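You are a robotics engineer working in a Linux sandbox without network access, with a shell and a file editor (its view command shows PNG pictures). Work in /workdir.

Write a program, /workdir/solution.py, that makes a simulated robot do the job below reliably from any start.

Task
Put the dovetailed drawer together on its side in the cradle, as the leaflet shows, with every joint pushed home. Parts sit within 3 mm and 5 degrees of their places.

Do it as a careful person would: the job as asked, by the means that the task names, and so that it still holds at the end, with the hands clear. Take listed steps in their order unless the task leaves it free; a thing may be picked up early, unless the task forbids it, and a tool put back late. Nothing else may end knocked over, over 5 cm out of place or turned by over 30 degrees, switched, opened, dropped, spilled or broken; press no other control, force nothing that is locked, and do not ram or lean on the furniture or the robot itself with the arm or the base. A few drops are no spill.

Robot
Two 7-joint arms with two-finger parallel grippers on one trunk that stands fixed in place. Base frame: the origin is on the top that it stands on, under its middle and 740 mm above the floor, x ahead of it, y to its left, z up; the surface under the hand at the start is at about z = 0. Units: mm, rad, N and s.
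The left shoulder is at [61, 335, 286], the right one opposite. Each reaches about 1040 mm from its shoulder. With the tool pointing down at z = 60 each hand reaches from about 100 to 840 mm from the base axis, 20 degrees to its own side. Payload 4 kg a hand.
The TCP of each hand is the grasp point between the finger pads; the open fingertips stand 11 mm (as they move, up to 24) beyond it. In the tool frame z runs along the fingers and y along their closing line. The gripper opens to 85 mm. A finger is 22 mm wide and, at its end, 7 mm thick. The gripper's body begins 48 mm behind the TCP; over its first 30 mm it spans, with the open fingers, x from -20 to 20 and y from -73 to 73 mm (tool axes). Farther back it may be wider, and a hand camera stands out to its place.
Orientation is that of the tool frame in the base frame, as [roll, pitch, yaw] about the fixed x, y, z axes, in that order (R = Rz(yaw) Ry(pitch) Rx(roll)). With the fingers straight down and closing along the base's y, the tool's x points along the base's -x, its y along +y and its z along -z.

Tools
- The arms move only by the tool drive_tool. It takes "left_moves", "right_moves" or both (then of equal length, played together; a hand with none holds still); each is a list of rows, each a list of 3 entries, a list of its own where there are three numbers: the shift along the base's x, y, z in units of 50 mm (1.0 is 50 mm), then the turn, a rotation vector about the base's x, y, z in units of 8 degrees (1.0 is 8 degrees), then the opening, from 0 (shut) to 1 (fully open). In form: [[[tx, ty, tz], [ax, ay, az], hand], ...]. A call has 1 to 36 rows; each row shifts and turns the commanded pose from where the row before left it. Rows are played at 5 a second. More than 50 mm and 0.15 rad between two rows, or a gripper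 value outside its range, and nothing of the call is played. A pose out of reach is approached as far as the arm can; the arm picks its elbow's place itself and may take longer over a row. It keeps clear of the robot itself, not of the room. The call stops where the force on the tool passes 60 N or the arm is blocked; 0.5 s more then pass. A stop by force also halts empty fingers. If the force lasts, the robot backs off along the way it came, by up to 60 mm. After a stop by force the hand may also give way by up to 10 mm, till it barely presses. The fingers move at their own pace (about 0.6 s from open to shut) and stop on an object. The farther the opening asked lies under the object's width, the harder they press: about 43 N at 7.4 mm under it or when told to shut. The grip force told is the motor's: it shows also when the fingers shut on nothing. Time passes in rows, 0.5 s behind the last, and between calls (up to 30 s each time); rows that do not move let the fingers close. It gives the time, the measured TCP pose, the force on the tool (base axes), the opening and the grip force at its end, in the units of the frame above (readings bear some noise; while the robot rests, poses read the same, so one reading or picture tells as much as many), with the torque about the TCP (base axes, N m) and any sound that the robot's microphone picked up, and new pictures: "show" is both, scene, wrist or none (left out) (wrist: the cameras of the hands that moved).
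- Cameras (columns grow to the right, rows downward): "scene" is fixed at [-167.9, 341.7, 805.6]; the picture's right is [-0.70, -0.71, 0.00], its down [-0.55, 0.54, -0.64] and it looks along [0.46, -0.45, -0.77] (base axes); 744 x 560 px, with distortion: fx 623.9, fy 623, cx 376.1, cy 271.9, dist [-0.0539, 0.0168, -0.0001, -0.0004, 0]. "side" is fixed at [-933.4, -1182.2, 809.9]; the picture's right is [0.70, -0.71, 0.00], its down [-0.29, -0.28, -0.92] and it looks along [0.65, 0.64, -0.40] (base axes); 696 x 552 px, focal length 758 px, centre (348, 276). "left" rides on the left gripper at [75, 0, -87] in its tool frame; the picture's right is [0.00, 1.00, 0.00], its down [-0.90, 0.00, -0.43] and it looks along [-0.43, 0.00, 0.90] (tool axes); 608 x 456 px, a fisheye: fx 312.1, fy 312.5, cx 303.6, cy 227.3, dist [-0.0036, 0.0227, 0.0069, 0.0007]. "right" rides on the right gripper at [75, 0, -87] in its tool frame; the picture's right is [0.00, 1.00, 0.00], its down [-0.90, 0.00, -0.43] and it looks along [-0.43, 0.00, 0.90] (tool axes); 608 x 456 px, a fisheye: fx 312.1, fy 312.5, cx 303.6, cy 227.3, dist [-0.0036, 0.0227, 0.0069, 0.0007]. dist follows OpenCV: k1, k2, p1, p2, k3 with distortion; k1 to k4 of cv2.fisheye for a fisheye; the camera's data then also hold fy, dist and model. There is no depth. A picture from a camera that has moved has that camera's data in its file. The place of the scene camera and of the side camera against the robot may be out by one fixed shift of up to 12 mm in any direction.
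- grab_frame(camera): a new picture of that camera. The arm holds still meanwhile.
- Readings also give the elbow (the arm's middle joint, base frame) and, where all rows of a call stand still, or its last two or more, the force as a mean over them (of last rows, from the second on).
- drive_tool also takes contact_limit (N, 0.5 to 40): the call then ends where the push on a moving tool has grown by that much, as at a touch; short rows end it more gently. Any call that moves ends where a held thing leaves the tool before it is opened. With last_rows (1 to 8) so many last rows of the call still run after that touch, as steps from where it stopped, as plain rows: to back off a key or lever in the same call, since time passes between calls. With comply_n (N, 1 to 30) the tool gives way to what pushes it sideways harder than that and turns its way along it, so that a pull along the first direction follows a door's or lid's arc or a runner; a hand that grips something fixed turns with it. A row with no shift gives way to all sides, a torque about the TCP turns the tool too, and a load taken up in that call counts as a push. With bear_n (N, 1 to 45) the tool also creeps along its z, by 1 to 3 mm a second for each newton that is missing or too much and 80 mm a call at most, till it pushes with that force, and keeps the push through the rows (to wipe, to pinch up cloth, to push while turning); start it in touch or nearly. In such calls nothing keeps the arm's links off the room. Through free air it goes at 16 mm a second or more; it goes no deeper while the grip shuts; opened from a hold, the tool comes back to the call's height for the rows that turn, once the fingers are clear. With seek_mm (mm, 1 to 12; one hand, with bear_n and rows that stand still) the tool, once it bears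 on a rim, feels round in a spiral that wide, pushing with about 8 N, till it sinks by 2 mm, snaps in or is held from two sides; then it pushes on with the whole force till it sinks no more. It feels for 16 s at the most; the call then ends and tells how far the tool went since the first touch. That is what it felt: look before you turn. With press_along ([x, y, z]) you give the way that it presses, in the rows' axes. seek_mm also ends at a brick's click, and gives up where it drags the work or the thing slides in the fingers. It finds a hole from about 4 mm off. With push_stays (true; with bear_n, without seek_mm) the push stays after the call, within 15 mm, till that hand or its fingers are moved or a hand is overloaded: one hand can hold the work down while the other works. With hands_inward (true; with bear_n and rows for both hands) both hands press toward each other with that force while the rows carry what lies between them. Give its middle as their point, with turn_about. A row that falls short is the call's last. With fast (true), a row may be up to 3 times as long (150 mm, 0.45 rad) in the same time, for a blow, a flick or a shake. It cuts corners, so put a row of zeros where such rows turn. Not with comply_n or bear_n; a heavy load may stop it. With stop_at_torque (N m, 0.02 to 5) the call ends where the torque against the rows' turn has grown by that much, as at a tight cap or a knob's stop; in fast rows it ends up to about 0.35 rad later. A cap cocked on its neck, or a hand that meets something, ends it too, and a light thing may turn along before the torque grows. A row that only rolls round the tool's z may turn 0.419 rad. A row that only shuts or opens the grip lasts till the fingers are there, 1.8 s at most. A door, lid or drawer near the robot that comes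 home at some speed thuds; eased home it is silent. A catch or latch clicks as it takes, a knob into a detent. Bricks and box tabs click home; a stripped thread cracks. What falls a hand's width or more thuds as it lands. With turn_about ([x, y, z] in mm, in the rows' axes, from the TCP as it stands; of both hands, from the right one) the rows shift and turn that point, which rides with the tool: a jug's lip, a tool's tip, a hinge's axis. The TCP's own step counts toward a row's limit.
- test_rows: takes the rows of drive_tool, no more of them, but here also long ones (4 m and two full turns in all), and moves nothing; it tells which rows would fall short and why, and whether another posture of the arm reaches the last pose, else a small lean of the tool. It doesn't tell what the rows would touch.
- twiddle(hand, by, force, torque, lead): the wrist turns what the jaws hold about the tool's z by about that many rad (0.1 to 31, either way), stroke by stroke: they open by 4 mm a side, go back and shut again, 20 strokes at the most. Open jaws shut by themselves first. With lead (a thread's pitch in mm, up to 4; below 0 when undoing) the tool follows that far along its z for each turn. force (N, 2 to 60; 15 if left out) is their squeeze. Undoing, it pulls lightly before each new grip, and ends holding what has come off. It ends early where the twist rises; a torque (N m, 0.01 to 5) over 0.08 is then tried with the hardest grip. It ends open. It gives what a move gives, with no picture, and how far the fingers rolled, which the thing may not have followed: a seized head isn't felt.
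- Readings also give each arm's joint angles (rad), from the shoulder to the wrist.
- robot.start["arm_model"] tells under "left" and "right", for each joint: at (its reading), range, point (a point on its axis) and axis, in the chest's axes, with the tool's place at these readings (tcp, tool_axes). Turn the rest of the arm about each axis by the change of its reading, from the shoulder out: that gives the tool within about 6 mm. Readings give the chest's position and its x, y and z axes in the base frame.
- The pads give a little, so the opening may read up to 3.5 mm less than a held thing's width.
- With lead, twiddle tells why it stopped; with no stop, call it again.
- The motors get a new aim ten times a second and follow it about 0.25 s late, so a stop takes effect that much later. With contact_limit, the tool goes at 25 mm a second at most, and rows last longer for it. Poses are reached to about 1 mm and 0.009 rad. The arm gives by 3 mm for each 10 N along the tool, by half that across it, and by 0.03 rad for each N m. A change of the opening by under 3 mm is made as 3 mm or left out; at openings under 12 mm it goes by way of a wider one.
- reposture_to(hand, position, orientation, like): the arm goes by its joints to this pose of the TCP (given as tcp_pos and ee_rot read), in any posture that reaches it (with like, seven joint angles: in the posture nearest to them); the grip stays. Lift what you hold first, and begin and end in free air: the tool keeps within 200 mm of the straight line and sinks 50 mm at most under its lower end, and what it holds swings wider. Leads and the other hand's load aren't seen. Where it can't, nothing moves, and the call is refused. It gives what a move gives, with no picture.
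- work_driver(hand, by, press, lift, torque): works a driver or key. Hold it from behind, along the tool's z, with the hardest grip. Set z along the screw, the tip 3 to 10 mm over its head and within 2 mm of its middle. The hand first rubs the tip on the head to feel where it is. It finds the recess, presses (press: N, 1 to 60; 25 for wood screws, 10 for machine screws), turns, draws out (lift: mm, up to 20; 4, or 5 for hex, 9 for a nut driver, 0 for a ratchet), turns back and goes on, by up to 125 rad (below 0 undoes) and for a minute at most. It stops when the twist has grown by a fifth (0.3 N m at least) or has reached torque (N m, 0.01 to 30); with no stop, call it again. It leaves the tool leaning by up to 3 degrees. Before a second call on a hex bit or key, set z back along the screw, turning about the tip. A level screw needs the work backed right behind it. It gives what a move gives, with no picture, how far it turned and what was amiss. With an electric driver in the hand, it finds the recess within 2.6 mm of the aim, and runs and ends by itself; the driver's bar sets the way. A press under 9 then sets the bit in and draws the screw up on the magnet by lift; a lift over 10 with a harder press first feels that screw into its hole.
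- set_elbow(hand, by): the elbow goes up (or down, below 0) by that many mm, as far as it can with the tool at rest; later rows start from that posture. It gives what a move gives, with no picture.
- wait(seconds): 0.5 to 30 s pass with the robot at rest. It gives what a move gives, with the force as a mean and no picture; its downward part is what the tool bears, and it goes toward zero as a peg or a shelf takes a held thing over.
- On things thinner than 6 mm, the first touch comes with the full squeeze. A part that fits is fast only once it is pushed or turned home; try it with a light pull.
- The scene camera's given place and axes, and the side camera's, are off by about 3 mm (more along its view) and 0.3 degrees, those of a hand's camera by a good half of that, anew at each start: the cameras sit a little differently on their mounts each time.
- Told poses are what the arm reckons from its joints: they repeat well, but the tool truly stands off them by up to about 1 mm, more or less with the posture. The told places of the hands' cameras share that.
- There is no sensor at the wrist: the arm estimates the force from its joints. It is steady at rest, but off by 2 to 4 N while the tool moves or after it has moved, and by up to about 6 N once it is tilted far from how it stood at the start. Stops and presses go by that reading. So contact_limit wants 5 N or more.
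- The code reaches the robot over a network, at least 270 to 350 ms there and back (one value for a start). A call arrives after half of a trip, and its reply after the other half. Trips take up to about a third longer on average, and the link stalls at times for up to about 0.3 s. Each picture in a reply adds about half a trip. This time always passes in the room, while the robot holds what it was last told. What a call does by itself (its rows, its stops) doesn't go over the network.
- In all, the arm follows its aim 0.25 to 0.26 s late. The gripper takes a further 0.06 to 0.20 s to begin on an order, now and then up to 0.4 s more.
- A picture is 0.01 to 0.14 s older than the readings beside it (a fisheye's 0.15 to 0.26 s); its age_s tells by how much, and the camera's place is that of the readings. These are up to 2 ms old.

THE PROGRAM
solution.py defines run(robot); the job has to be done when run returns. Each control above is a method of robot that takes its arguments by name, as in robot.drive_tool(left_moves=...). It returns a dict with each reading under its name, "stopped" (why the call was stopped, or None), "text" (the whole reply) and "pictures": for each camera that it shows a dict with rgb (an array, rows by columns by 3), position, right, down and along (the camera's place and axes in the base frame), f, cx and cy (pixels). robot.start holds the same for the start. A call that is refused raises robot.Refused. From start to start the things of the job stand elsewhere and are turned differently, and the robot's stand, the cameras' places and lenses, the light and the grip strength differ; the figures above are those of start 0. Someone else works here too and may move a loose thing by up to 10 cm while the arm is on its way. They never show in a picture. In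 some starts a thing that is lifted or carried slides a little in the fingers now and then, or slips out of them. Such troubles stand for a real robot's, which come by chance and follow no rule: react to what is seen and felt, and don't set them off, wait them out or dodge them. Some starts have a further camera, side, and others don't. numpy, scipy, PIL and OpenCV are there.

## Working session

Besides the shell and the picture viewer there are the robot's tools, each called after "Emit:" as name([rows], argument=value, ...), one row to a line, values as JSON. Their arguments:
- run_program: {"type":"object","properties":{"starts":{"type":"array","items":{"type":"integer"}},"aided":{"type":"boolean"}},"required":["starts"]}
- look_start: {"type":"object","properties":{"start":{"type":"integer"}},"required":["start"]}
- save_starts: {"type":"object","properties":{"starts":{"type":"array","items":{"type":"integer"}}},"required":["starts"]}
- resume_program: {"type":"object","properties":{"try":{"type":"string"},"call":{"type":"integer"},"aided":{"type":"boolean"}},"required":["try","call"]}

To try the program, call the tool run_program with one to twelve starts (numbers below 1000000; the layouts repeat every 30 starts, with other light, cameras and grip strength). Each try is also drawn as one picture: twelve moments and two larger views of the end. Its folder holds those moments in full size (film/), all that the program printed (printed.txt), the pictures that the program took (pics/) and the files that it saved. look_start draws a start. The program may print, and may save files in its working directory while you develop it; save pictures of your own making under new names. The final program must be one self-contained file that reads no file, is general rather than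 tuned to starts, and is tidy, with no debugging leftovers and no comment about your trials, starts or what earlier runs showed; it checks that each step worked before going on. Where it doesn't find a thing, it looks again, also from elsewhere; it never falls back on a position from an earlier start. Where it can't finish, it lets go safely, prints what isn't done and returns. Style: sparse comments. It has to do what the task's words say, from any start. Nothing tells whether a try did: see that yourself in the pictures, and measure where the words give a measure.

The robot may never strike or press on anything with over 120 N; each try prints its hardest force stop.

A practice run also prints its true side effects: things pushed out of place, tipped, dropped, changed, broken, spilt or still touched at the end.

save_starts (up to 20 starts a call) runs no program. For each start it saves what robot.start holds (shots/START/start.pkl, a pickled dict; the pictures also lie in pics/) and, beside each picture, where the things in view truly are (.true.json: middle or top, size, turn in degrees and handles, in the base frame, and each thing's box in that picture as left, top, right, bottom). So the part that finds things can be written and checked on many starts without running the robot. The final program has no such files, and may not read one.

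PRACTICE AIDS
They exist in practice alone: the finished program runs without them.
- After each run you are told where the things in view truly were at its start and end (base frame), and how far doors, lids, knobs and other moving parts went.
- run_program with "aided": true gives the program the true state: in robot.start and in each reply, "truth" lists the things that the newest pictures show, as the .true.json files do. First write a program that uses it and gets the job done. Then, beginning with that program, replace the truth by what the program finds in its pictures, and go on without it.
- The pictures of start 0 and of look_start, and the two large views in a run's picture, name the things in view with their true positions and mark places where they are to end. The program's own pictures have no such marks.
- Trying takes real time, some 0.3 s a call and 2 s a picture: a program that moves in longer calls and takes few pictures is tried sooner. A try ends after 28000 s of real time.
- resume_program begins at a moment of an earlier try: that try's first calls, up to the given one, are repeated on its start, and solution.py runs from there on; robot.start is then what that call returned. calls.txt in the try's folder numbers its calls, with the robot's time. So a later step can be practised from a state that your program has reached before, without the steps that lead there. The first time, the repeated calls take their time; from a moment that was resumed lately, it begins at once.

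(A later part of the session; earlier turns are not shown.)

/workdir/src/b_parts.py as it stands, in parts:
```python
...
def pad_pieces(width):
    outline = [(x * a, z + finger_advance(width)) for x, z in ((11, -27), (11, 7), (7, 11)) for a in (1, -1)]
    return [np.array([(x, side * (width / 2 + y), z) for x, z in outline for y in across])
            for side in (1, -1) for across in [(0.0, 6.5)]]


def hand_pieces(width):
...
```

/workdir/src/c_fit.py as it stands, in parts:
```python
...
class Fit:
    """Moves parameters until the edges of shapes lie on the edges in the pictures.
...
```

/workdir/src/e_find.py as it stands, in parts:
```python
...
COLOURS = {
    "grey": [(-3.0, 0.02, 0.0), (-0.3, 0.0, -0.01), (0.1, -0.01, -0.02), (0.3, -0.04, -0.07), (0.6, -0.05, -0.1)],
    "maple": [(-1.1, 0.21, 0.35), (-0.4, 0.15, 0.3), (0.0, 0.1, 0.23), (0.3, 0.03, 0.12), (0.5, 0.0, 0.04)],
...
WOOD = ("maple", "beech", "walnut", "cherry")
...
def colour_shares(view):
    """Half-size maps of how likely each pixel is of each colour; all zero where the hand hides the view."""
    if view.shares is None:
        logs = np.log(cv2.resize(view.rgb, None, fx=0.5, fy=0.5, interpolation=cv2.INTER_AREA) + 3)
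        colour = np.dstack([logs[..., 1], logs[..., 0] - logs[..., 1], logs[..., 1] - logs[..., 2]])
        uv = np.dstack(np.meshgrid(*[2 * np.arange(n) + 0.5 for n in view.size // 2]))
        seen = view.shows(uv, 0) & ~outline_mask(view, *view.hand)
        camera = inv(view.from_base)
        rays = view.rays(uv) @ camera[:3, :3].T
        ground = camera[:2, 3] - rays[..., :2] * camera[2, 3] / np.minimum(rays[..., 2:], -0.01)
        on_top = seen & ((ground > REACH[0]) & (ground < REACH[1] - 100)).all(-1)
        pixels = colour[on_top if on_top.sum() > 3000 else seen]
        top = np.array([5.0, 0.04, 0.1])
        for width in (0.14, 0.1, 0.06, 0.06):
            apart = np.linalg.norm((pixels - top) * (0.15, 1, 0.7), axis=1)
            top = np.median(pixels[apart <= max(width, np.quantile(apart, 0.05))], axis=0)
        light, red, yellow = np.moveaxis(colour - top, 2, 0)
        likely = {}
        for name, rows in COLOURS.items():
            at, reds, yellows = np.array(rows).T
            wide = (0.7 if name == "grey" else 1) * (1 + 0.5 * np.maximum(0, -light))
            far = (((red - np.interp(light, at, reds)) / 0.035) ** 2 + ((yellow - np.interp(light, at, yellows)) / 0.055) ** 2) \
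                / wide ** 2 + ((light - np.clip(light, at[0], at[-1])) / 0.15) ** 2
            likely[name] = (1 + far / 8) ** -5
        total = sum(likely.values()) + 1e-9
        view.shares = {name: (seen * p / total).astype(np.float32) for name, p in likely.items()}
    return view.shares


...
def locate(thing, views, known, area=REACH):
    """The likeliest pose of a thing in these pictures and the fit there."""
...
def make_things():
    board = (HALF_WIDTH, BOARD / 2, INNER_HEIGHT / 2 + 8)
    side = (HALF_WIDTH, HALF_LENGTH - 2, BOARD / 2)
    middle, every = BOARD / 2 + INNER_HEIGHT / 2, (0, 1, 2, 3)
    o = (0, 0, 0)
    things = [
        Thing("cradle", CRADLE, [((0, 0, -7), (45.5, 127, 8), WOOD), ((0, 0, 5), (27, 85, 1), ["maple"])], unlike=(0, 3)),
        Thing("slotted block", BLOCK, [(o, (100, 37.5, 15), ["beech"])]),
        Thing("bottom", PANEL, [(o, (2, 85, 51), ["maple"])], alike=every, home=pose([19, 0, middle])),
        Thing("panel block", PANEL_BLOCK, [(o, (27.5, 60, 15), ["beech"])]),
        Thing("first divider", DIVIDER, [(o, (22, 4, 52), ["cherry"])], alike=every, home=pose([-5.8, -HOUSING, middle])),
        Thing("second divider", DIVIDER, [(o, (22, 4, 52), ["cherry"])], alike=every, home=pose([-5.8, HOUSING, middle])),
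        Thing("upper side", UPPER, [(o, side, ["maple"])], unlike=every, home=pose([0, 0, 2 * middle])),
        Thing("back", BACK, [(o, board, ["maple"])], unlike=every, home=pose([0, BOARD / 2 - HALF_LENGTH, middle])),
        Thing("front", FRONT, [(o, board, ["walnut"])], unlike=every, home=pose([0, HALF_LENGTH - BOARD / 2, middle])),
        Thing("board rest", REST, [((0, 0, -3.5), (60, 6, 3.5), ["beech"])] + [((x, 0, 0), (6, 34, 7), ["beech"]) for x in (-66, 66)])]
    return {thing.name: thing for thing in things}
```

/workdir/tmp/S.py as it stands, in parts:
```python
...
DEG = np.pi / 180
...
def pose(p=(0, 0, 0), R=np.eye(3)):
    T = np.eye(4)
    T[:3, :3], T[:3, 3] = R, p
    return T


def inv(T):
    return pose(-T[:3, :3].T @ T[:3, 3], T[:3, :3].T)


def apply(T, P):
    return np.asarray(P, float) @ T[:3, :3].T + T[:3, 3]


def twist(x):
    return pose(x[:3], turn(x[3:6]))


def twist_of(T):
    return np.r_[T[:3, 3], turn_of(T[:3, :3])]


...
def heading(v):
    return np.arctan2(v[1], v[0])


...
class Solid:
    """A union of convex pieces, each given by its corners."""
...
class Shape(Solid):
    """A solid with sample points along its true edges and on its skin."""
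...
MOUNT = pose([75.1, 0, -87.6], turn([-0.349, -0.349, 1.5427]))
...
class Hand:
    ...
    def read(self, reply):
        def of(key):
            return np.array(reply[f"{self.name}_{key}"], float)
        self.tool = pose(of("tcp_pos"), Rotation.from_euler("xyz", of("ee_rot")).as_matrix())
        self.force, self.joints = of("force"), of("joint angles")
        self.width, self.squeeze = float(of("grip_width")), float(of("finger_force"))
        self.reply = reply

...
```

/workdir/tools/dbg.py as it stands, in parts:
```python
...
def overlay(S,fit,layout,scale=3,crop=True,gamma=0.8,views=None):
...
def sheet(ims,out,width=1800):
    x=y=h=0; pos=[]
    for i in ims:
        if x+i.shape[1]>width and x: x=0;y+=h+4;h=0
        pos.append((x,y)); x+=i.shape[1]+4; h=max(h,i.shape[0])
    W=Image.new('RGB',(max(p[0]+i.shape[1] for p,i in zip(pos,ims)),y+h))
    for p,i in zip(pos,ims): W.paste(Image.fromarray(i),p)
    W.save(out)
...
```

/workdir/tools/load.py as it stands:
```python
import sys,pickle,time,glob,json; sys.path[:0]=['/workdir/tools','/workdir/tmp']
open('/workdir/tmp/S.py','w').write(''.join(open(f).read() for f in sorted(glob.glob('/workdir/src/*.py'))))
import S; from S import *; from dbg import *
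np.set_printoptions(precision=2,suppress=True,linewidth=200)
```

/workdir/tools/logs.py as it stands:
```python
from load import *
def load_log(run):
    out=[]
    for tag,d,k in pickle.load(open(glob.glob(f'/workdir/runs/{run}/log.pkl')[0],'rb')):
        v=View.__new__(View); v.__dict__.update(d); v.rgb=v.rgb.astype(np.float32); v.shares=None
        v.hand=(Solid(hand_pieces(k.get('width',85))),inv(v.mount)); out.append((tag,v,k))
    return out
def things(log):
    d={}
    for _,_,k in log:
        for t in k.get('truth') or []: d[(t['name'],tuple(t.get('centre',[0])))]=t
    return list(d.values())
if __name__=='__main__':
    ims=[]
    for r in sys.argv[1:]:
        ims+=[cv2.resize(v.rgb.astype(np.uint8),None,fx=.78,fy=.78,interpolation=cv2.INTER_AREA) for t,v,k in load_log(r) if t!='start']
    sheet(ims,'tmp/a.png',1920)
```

View /workdir/tmp/a.png

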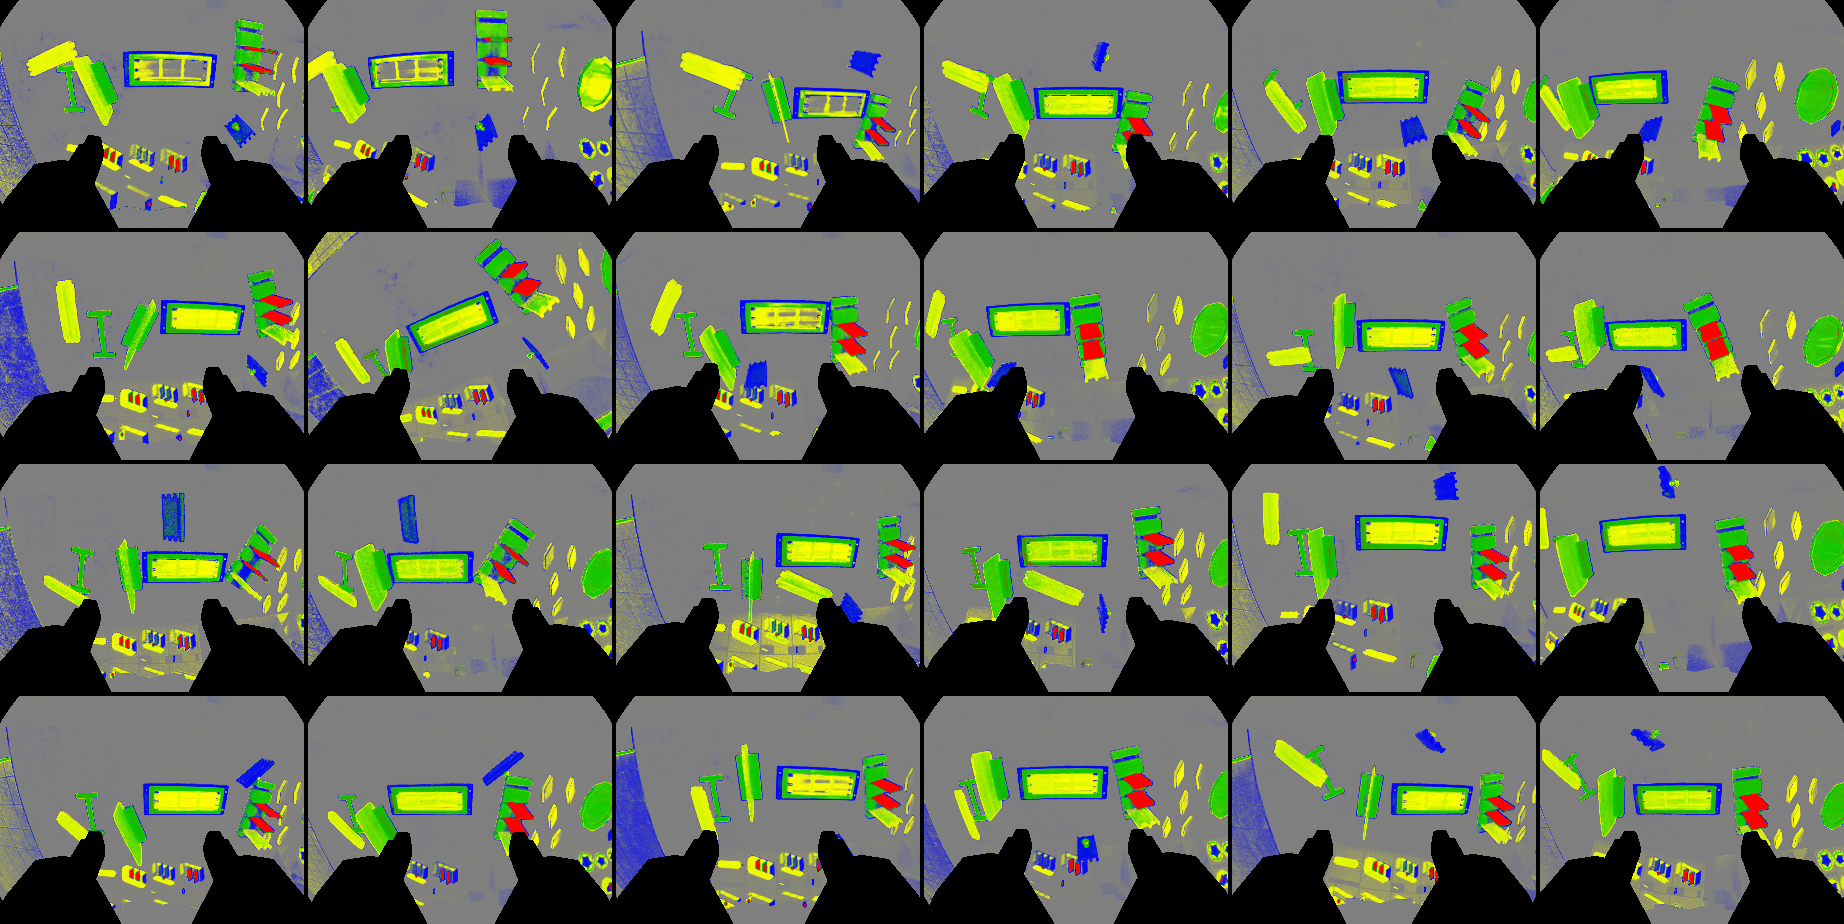

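```bash
cd /workdir && python - <<'E'
s=open('src/e_find.py').read()
s=s.replace('''(0.1, -0.01, -0.02), (0.3, -0.04, -0.07), (0.6, -0.05, -0.1)],''','''(0.15, -0.01, -0.02)],
    "white": [(0.3, -0.04, -0.07), (0.6, -0.05, -0.1)],''')
s=s.replace('''(0.7 if name == "grey" else 1)''','''(1 if name in WOOD else 0.7)''')
s=s.replace('''[(o, (2, 85, 51), ["maple"])]''','''[(o, (2, 85, 51), ["maple", "beech"])]''')
open('src/e_find.py','w').write(s)
E
cat > tools/t6.py <<'E'
from logs import *
names={'cradle':'lower drawer side','slotted block':'slotted block','bottom':'drawer bottom','panel block':'panel block','first divider':'divider','second divider':'divider','upper side':'upper drawer side','back':'drawer back','front':'drawer front','board rest':'board rest'}
for r in sorted(glob.glob('runs/'+(sys.argv[1] if len(sys.argv)>1 else '01[01]_*'))):
    log=load_log(r.split('/')[-1]); views=[v for t,v,k in log if t=='survey']; th=things(log); known=[]
    print(r)
    for n,t in make_things().items():
        t0=time.time(); f=locate(t,views,known)
        if not f: print('  ',n,'NOT FOUND'); continue
        t.pose=f[0][1]; known.append(t)
        c=apply(t.pose,[0,9.5*(n=='front'),0]); e=min((np.array(x['centre'])-c for x in th if x['name']==names[n]),key=np.linalg.norm)
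        print('   %-14s'%n,'%s'%('BAD' if np.linalg.norm(e)>3.5 else ' '),e.round(0),'up',t.pose[2,:3].round(2),'yaw %.0f'%(heading(t.pose[:3,0])/DEG),[('%.2f'%a[2].quality,int(a[3]),a[4]) for a in f[:2]],'%.1fs'%(time.time()-t0))
E
python tools/t6.py '01[01]_start*[038]'
```

```text
runs/010_start0
   cradle         BAD [ -9. 107.   1.] up [ 0. -0.  1.] yaw 5 [('0.27', 17093, [-895, -1034]), ('0.19', 24431, [-1360, -1387])] 2.6s
   slotted block    [1. 1. 2.] up [ 0. -0.  1.] yaw 3 [('0.70', 10240, [638]), ('0.56', 4759, [271])] 0.6s
   bottom         BAD [  27. -759.   -7.] up [-0.89  0.11  0.44] yaw 123 [('0.26', 19299, [-129]), ('0.28', 17382, [-115])] 0.7s
   panel block      [-1.  1. -0.] up [-0.  0.  1.] yaw 109 [('0.57', 3784, [155]), ('0.22', 1904, [-161])] 0.8s
   first divider    [0. 0. 0.] up [-0. -0.  1.] yaw 93 [('0.85', 328, [244]), ('0.85', 175, [225])] 0.6s
   second divider   [0. 0. 1.] up [-0. -0.  1.] yaw 93 [('0.85', 218, [223]), ('0.86', 169, [233])] 0.6s
   upper side       [-1.  1. -1.] up [0.01 0.   1.  ] yaw -168 [('0.86', 7812, [333, 248, -89, 629]), ('0.56', 6232, [-149, 167, 206, -127])] 1.5s
   back           BAD [-224.  426.   12.] up [ 0.83  0.42 -0.36] yaw -50 [('0.39', 3715, [-66, -32, -60, -11]), ('0.34', 3298, [-107, -74, -96, -77])] 1.7s
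   front            [ 0. -1.  1.] up [-0.  0.  1.] yaw 139 [('0.84', 6386, [778, 507, 686, 479])] 1.0s
   board rest       [ 0. -1. -1.] up [-0. -0.  1.] yaw -0 [('0.62', 4586, [238])] 0.8s
runs/011_start33
   cradle           [-1.  0. -0.] up [0. 0. 1.] yaw 0 [('0.74', 89820, [946, 2540])] 1.5s
   slotted block    [-0.  1.  2.] up [ 0. -0.  1.] yaw -15 [('0.65', 15154, [639]), ('0.18', 13585, [-527])] 0.9s
   bottom           [-0.  1. -2.] up [0.04 0.   1.  ] yaw 97 [('0.63', 24436, [306]), ('0.29', 25121, [-153])] 0.9s
   panel block      [-0.  1.  1.] up [0. 0. 1.] yaw -83 [('0.80', 4681, [268]), ('0.13', 8945, [-288])] 0.6s
   first divider    [-1.  0.  1.] up [0.01 0.   1.  ] yaw -105 [('0.81', 1059, [260]), ('0.80', 967, [251])] 0.8s
   second divider   [-0.  1.  1.] up [0.01 0.   1.  ] yaw -105 [('0.80', 968, [251]), ('0.81', 646, [226])] 0.8s
   upper side       [-0.  1.  1.] up [0.   0.07 1.  ] yaw -56 [('0.89', 12709, [979, 140, 358, 722]), ('0.47', 11210, [-354, 102, 131, -386])] 1.5s
   back           BAD [-96. 420.   5.] up [-0.57 -0.67 -0.48] yaw 157 [('0.43', 3477, [-1, 57, -153, 25]), ('0.38', 2774, [-35, -92, -81, -86])] 2.0s
   front            [-0.  0.  2.] up [ 0. -0.  1.] yaw -71 [('0.85', 6703, [616, 566, 613, 795])] 1.2s
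   board rest     BAD [ -26. -914.   -0.] up [-0.  0.  1.] yaw -156 [('0.15', 4416, [-299]), ('0.12', 4114, [-334])] 0.9s
runs/011_start38
   cradle           [ 0.  0. -1.] up [-0.  0.  1.] yaw 0 [('0.69', 92607, [2174, 680]), ('0.42', 76503, [-241, 132])] 3.1s
   slotted block    [ 2. -0. -2.] up [-0.  0.  1.] yaw 23 [('0.60', 9741, [460]), ('0.21', 9266, [-380])] 0.9s
   bottom         BAD [-1. -3. 15.] up [ 0.23 -0.05  0.97] yaw 66 [('0.40', 20455, [6]), ('0.34', 19370, [-71])] 0.9s
   panel block    BAD [ 5.  2. -1.] up [-0.  0.  1.] yaw 65 [('0.82', 5076, [302])] 0.7s
   first divider    [ 2.  1. -2.] up [ 0.03  0.03 -1.  ] yaw -68 [('0.75', 803, [244]), ('0.78', 417, [170])] 0.7s
   second divider BAD [ 1. -0. -3.] up [ 0. -0.  1.] yaw -67 [('0.81', 520, [232]), ('0.78', 419, [170])] 0.7s
   upper side     BAD [ 5.  2. -4.] up [ 0. -0.  1.] yaw -91 [('0.92', 15877, [593, 257, 82, 797]), ('0.34', 10293, [-110, -564, -533, -134])] 1.5s
   back           BAD [-233.  439.    1.] up [-0.55 -0.66 -0.51] yaw 161 [('0.39', 4052, [-43, -12, -140, -28]), ('0.40', 3689, [-65, -3, -86, -5])] 1.9s
   front          BAD [ 98. 799. -33.] up [0.1  0.7  0.71] yaw 12 [('0.16', 5827, [-522, -401, -540, -395]), ('0.16', 5577, [-501, -398, -566, -402])] 2.1s
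   board rest     BAD [ 5.  2. -0.] up [-0.  0.  1.] yaw 0 [('0.71', 5902, [389])] 0.9s
runs/011_start40
   cradle         BAD [ -0. -85.   2.] up [0. 0. 1.] yaw -0 [('0.39', 63730, [-86, -779]), ('0.25', 52348, [-1258, -1080])] 2.8s
   slotted block    [ 0. -0.  1.] up [-0. -0.  1.] yaw -171 [('0.65', 7589, [486]), ('0.18', 3730, [-528])] 0.9s
   bottom           [1. 0. 2.] up [ 0.05 -0.    1.  ] yaw -69 [('0.71', 23770, [441]), ('0.40', 25285, [10])] 1.0s
   panel block      [1. 0. 1.] up [ 0. -0.  1.] yaw -69 [('0.85', 4820, [284])] 0.7s
   first divider    [ 0. -1.  0.] up [0.   0.01 1.  ] yaw 99 [('0.86', 1039, [250]), ('0.81', 836, [255])] 0.8s
   second divider   [-1. -1.  1.] up [0.01 0.   1.  ] yaw -81 [('0.81', 838, [256]), ('0.37', 710, [-17])] 0.8s
   upper side       [ 2.  0. -0.] up [0.01 0.   1.  ] yaw -129 [('0.83', 11025, [778, -3, 192, 559]), ('0.52', 8387, [71, -167, -55, 225])] 2.0s
   back           BAD [109. 235.  53.] up [ 0.03  1.   -0.03] yaw -0 [('0.61', 4862, [-1, 165, 383, 164]), ('0.38', 3565, [-62, -19, -109, -21])] 1.9s
   front            [0. 0. 2.] up [ 0. -0.  1.] yaw -78 [('0.81', 6019, [532, 566, 527, 882]), ('0.29', 3270, [-132, -203, -135, -188])] 2.1s
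   board rest       [ 1. -1.  1.] up [-0. -0.  1.] yaw -0 [('0.70', 5365, [363])] 0.9s
runs/011_start43
   cradle         BAD [ 0. 12. -1.] up [-0. -0.  1.] yaw 0 [('0.60', 89223, [1405, 596]), ('0.48', 82451, [531, -94])] 2.9s
   slotted block    [ 1. -0.  1.] up [-0. -0.  1.] yaw 25 [('0.69', 17001, [705]), ('0.38', 11309, [-49])] 0.9s
   bottom           [0. 1. 2.] up [ 0.05 -0.    1.  ] yaw -96 [('0.69', 23260, [389]), ('0.21', 20020, [-221])] 0.9s
   panel block      [1. 1. 0.] up [-0. -0.  1.] yaw 84 [('0.78', 4797, [240]), ('0.30', 2173, [-66])] 0.8s
   first divider    [ 1. -0.  1.] up [0.   0.01 1.  ] yaw 115 [('0.84', 1091, [261]), ('0.81', 892, [240])] 0.7s
   second divider   [ 0. -0.  1.] up [-0.  0.  1.] yaw -65 [('0.81', 909, [241]), ('0.83', 728, [239])] 0.8s
   upper side       [ 0.  0. -2.] up [0.02 0.03 1.  ] yaw 8 [('0.91', 12603, [550, 396, -25, 981]), ('0.52', 10299, [236, -112, -192, 255])] 2.1s
   back             [ 0. -0.  1.] up [-0.  0.  1.] yaw 115 [('0.86', 2193, [659, 398, 383, 398]), ('0.68', 2393, [78, 221, 203, 210])] 1.6s
   front            [ 1. -0.  1.] up [-0.65 -0.76 -0.01] yaw -72 [('0.77', 7606, [586, 806, 584, 499])] 1.2s
   board rest       [-0.  1.  1.] up [-0. -0.  1.] yaw 0 [('0.72', 4440, [327])] 0.9s
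runs/011_start50
   cradle           [-0. -0. -0.] up [-0. -0.  1.] yaw -0 [('0.76', 82199, [1402, 2645]), ('0.44', 48356, [307, -241])] 2.3s
   slotted block    [ 1. -0.  1.] up [-0. -0.  1.] yaw -166 [('0.66', 7728, [560])] 0.7s
   bottom           [ 1. -2. -3.] up [-0.07 -0.06  1.  ] yaw -93 [('0.44', 24790, [68]), ('0.37', 23517, [-47])] 1.0s
   panel block      [ 0. -0.  1.] up [0. 0. 1.] yaw -94 [('0.84', 5191, [284])] 0.8s
   first divider    [-0. -0.  1.] up [-0.  0.  1.] yaw 104 [('0.82', 930, [262]), ('0.80', 632, [243])] 0.7s
   second divider   [ 1. -0.  2.] up [-0.01  0.01  1.  ] yaw 104 [('0.80', 631, [243]), ('0.82', 497, [262])] 0.7s
   upper side       [ 0. -0. -1.] up [ 0. -0.  1.] yaw -26 [('0.88', 16796, [614, 275, 23, 870]), ('0.40', 10749, [-20, -543, -554, 5])] 2.1s
   back           BAD [-202.  482.   -0.] up [-0.58 -0.58 -0.58] yaw 153 [('0.42', 3409, [32, 41, -86, 12]), ('0.37', 2885, [-106, -61, -166, -51])] 2.0s
   front            [-0. -0.  2.] up [ 0. -0.  1.] yaw -3 [('0.75', 6693, [711, 440, 501, 421])] 1.2s
   board rest       [0. 0. 2.] up [-0. -0.  1.] yaw -0 [('0.77', 6256, [452])] 0.9s
runs/011_start58
   cradle           [ 2.  1. -1.] up [ 0. -0.  1.] yaw -0 [('0.73', 90026, [2378, 1219]), ('0.45', 68371, [386, -231])] 2.9s
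   slotted block    [2. 2. 1.] up [-0.  0.  1.] yaw -170 [('0.70', 12675, [762]), ('0.56', 5907, [363])] 0.9s
   bottom         BAD [2. 1. 3.] up [-0.03  0.    1.  ] yaw -100 [('0.59', 24765, [265]), ('0.31', 22174, [-108])] 1.0s
   panel block      [ 1. -0.  1.] up [ 0. -0.  1.] yaw -101 [('0.84', 6100, [256])] 0.8s
   first divider    [2. 1. 1.] up [ 0.01 -0.01  1.  ] yaw -79 [('0.79', 1036, [234]), ('0.80', 924, [284])] 0.8s
   second divider   [1. 1. 1.] up [-0.02  0.03  1.  ] yaw 100 [('0.80', 973, [275]), ('0.34', 681, [-43])] 0.8s
   upper side     BAD [2. 2. 8.] up [ 0.09 -0.01  1.  ] yaw 141 [('0.67', 11713, [477, 52, -53, 417]), ('0.41', 8920, [19, -494, -330, 25])] 2.0s
   back           BAD [-144.  396.   15.] up [ 0.8   0.3  -0.52] yaw -63 [('0.38', 3429, [-67, -83, -43, -81]), ('0.38', 2981, [-91, -40, -161, -31])] 2.0s
   front            [2. 0. 1.] up [-0.01  0.    1.  ] yaw 49 [('0.77', 3436, [499, 525, 470, 667]), ('0.26', 1630, [-188, -222, -206, -230])] 1.5s
   board rest       [2. 0. 1.] up [ 0. -0.  1.] yaw 22 [('0.67', 3769, [200])] 0.8s
```

```bash
cd /workdir && cat > tools/t7.py <<'E'
from logs import *
pads=Shape(pad_pieces(85.2),step=1.5); links=Solid(hand_pieces(85.2)[2:6:2])
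def cal(vs,sp):
    f=Fit(lambda x:[(v,pads,inv(MOUNT@twist(x)),[(links,inv(MOUNT@twist(x)))]) for v in vs],sp,reaches=(8,6,4,3,2,1.5,1,1)); return f
for r in sorted(glob.glob('runs/01[01]_*')):
    log=load_log(r.split('/')[-1])
    for h in('left','right'):
        vs=[v for t,v,k in log if k['hand']==h]
        f=cal(vs,[1.2,1.2,2.2,.002,.002,.002])
        d=np.array([twist_of(inv(MOUNT)@inv(v.tool)@v.told) for v in vs])*[1,1,1,1e3,1e3,1e3]
        print(r[9:],h[0],twist_of(inv(MOUNT)@vs[0].mount)*[1,1,1,1e3,1e3,1e3],f.x*[1,1,1,1e3,1e3,1e3],'%.2f'%f.quality,'told max',np.abs(d).max(0).round(1))
E
python tools/t7.py
```

```text
start0 l [ 0.24 -0.29 -2.72 -1.16  0.69 -0.68] [ 0.   -0.47 -2.52 -3.19  2.36 -1.6 ] 0.74 told max [0.6 0.7 0.2 1.1 0.6 0.7]
start0 r [-0.2  -0.66 -0.78  0.32 -0.33 -3.  ] [-0.27 -0.71 -0.64 -0.23 -0.02 -3.93] 0.81 told max [0.3 0.8 0.5 0.8 1.5 0.5]
start1 l [ 0.63  1.24  3.26 -0.08  0.92  0.26] [ 0.53  1.2   3.39 -0.49  1.96  0.69] 0.76 told max [0.3 0.5 0.6 0.5 1.3 1.6]
start1 r [ 0.6   0.15 -0.56 -0.17  0.6   0.87] [ 0.54  0.12 -0.37 -0.61  1.03  0.68] 0.71 told max [0.8 0.4 0.3 1.3 1.1 1.1]
start33 l [ 0.28  0.25 -2.82 -0.    1.43  1.53] [ 0.07  0.21 -2.94  0.03  3.33  1.89] 0.71 told max [0.4 0.8 0.3 0.6 0.9 1.9]
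start33 r [ 0.7   0.02 -1.21 -0.11  1.75  1.01] [ 0.63 -0.01 -1.34 -0.05  2.58  1.28] 0.77 told max [0.7 1.  0.1 1.4 2.  1.4]
start38 l [ 1.55 -1.25 -0.47  0.64  0.93 -0.99] [ 1.47 -1.24 -0.64  0.98  1.47 -1.47] 0.72 told max [0.4 1.  0.5 3.3 2.5 2.7]
start38 r [-1.42 -0.08 -0.38 -0.5   0.27 -0.17] [-2.01 -0.14 -0.67  1.01  5.21 -3.98] 0.43 told max [1.  0.6 0.4 2.4 3.1 3.4]
start40 l [-0.08  0.39  0.86  0.18  0.12 -0.69] [-0.18  0.42  0.84  0.48  0.59 -1.52] 0.70 told max [0.7 0.3 0.4 1.7 0.5 1.4]
start40 r [-0.81  2.85 -1.17 -1.59  0.82  1.48] [-0.89  2.73 -1.12 -2.52  1.83  2.1 ] 0.75 told max [0.6 0.3 0.3 2.1 1.9 1. ]
start43 l [ 0.41  1.56  0.4  -0.57 -0.22 -0.77] [ 0.38  1.53  0.55 -0.95 -0.27 -1.24] 0.76 told max [0.8 0.2 0.2 1.7 1.3 0.7]
start43 r [-0.58 -0.55  4.53  0.01  1.62  2.17] [-0.73 -0.52  4.66  0.11  3.18  2.33] 0.81 told max [0.4 0.4 0.2 2.4 1.3 0.6]
start45 l [-1.83  0.33  2.91  0.32  0.51  0.69] [-1.85  0.1   2.27 -0.21  2.31 -0.33] 0.56 told max [0.4 0.7 0.4 0.9 1.3 0.5]
start45 r [ 1.09  0.18  3.46 -0.17  1.95  2.72] [ 1.07  0.11  3.49 -0.9   2.15  2.88] 0.83 told max [0.4 0.5 0.4 1.1 1.  1.6]
start50 l [-1.23  1.5  -2.27  0.22 -0.43 -2.41] [-1.39  1.52 -2.45  0.64  0.46 -3.23] 0.73 told max [0.8 0.7 0.6 1.2 1.  1.9]
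start50 r [ 0.56  0.69 -0.2  -0.01  1.42 -0.79] [ 0.31  0.62 -0.32 -0.6   3.22 -1.43] 0.77 told max [0.6 0.8 0.4 1.9 0.8 1.6]
start52 l [-0.94  0.98  0.57 -0.37  1.35  1.44] [-1.37  0.97  0.41 -0.28  4.4   0.44] 0.68 told max [0.6 0.6 0.3 0.6 1.  0.7]
start52 r [-0.36  0.21  0.76 -0.38  1.13 -0.12] [-0.5   0.16  0.65 -0.59  2.26 -0.58] 0.79 told max [0.2 1.  0.4 1.2 2.5 0.9]
start54 l [-0.47 -0.89 -1.84 -0.04  0.03 -1.85] [-0.7  -0.99 -1.81 -0.73  1.23 -3.29] 0.73 told max [0.7 0.9 0.5 1.8 1.  1. ]
start54 r [-1.86 -0.09  0.28 -0.26 -0.18 -1.63] [-2.03 -0.15  0.31 -0.83  1.07 -2.33] 0.77 told max [1.  0.2 0.4 1.6 0.8 0.7]
start56 l [-3.01  1.1  -2.96 -0.31  0.08  1.56] [-3.23  1.1  -3.   -0.03  2.    2.15] 0.72 told max [0.5 0.6 0.3 1.  1.4 1.8]
start56 r [-0.33  0.4   0.63  0.38  0.4  -1.04] [-0.55  0.48  0.62  1.09  2.04 -1.8 ] 0.72 told max [0.6 0.6 0.3 0.8 1.  2.5]
start58 l [ 1.22  0.08  2.84 -1.26  1.65 -1.36] [ 0.97 -0.21  2.94 -4.03  3.55 -1.72] 0.79 told max [0.4 0.5 0.4 0.9 1.8 1.2]
start58 r [ 2.25  0.75 -0.93 -0.26  0.23 -1.1 ] [ 2.34  0.76 -0.94 -0.37 -0.48 -1.34] 0.72 told max [0.7 0.6 0.2 0.8 0.6 1.2]
```

```bash
cd /workdir && cat > tools/t8.py <<'E'
from logs import *
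pads=Shape(pad_pieces(85.2),step=1.5); links=Solid(hand_pieces(85.2)[2:6:2])
log=load_log('011_start38'); vs=[v for t,v,k in log if k['hand']=='right']
lay=lambda x:[(v,pads,inv(MOUNT@twist(x)),[(links,inv(MOUNT@twist(x)))]) for v in vs[1:3]]
f=Fit(lay,[3,3,4,.002,.002,.002],reaches=(8,6,4,3,2,1.5,1,1)); print(f.x,f.quality,vs[0].focal,vs[0].centre,vs[0].dist,[k['width'] for t,v,k in log])
sheet(overlay(S,f,lay,scale=3,gamma=.6)+[vs[2].rgb.astype(np.uint8),vs[4].rgb.astype(np.uint8)],'tmp/a.png',1300)
E
python tools/t8.py
```

```text
[-1.53 -0.19 -0.72  0.    0.   -0.  ] 0.4420599515556683 [312.1 312.5] [303.6 227.3] [-0.    0.02  0.01  0.  ] [85.1, 85.1, 85.1, 85.1, 85.1, 85.1, 85.1, 85.1, 85.1, 85.1]
```

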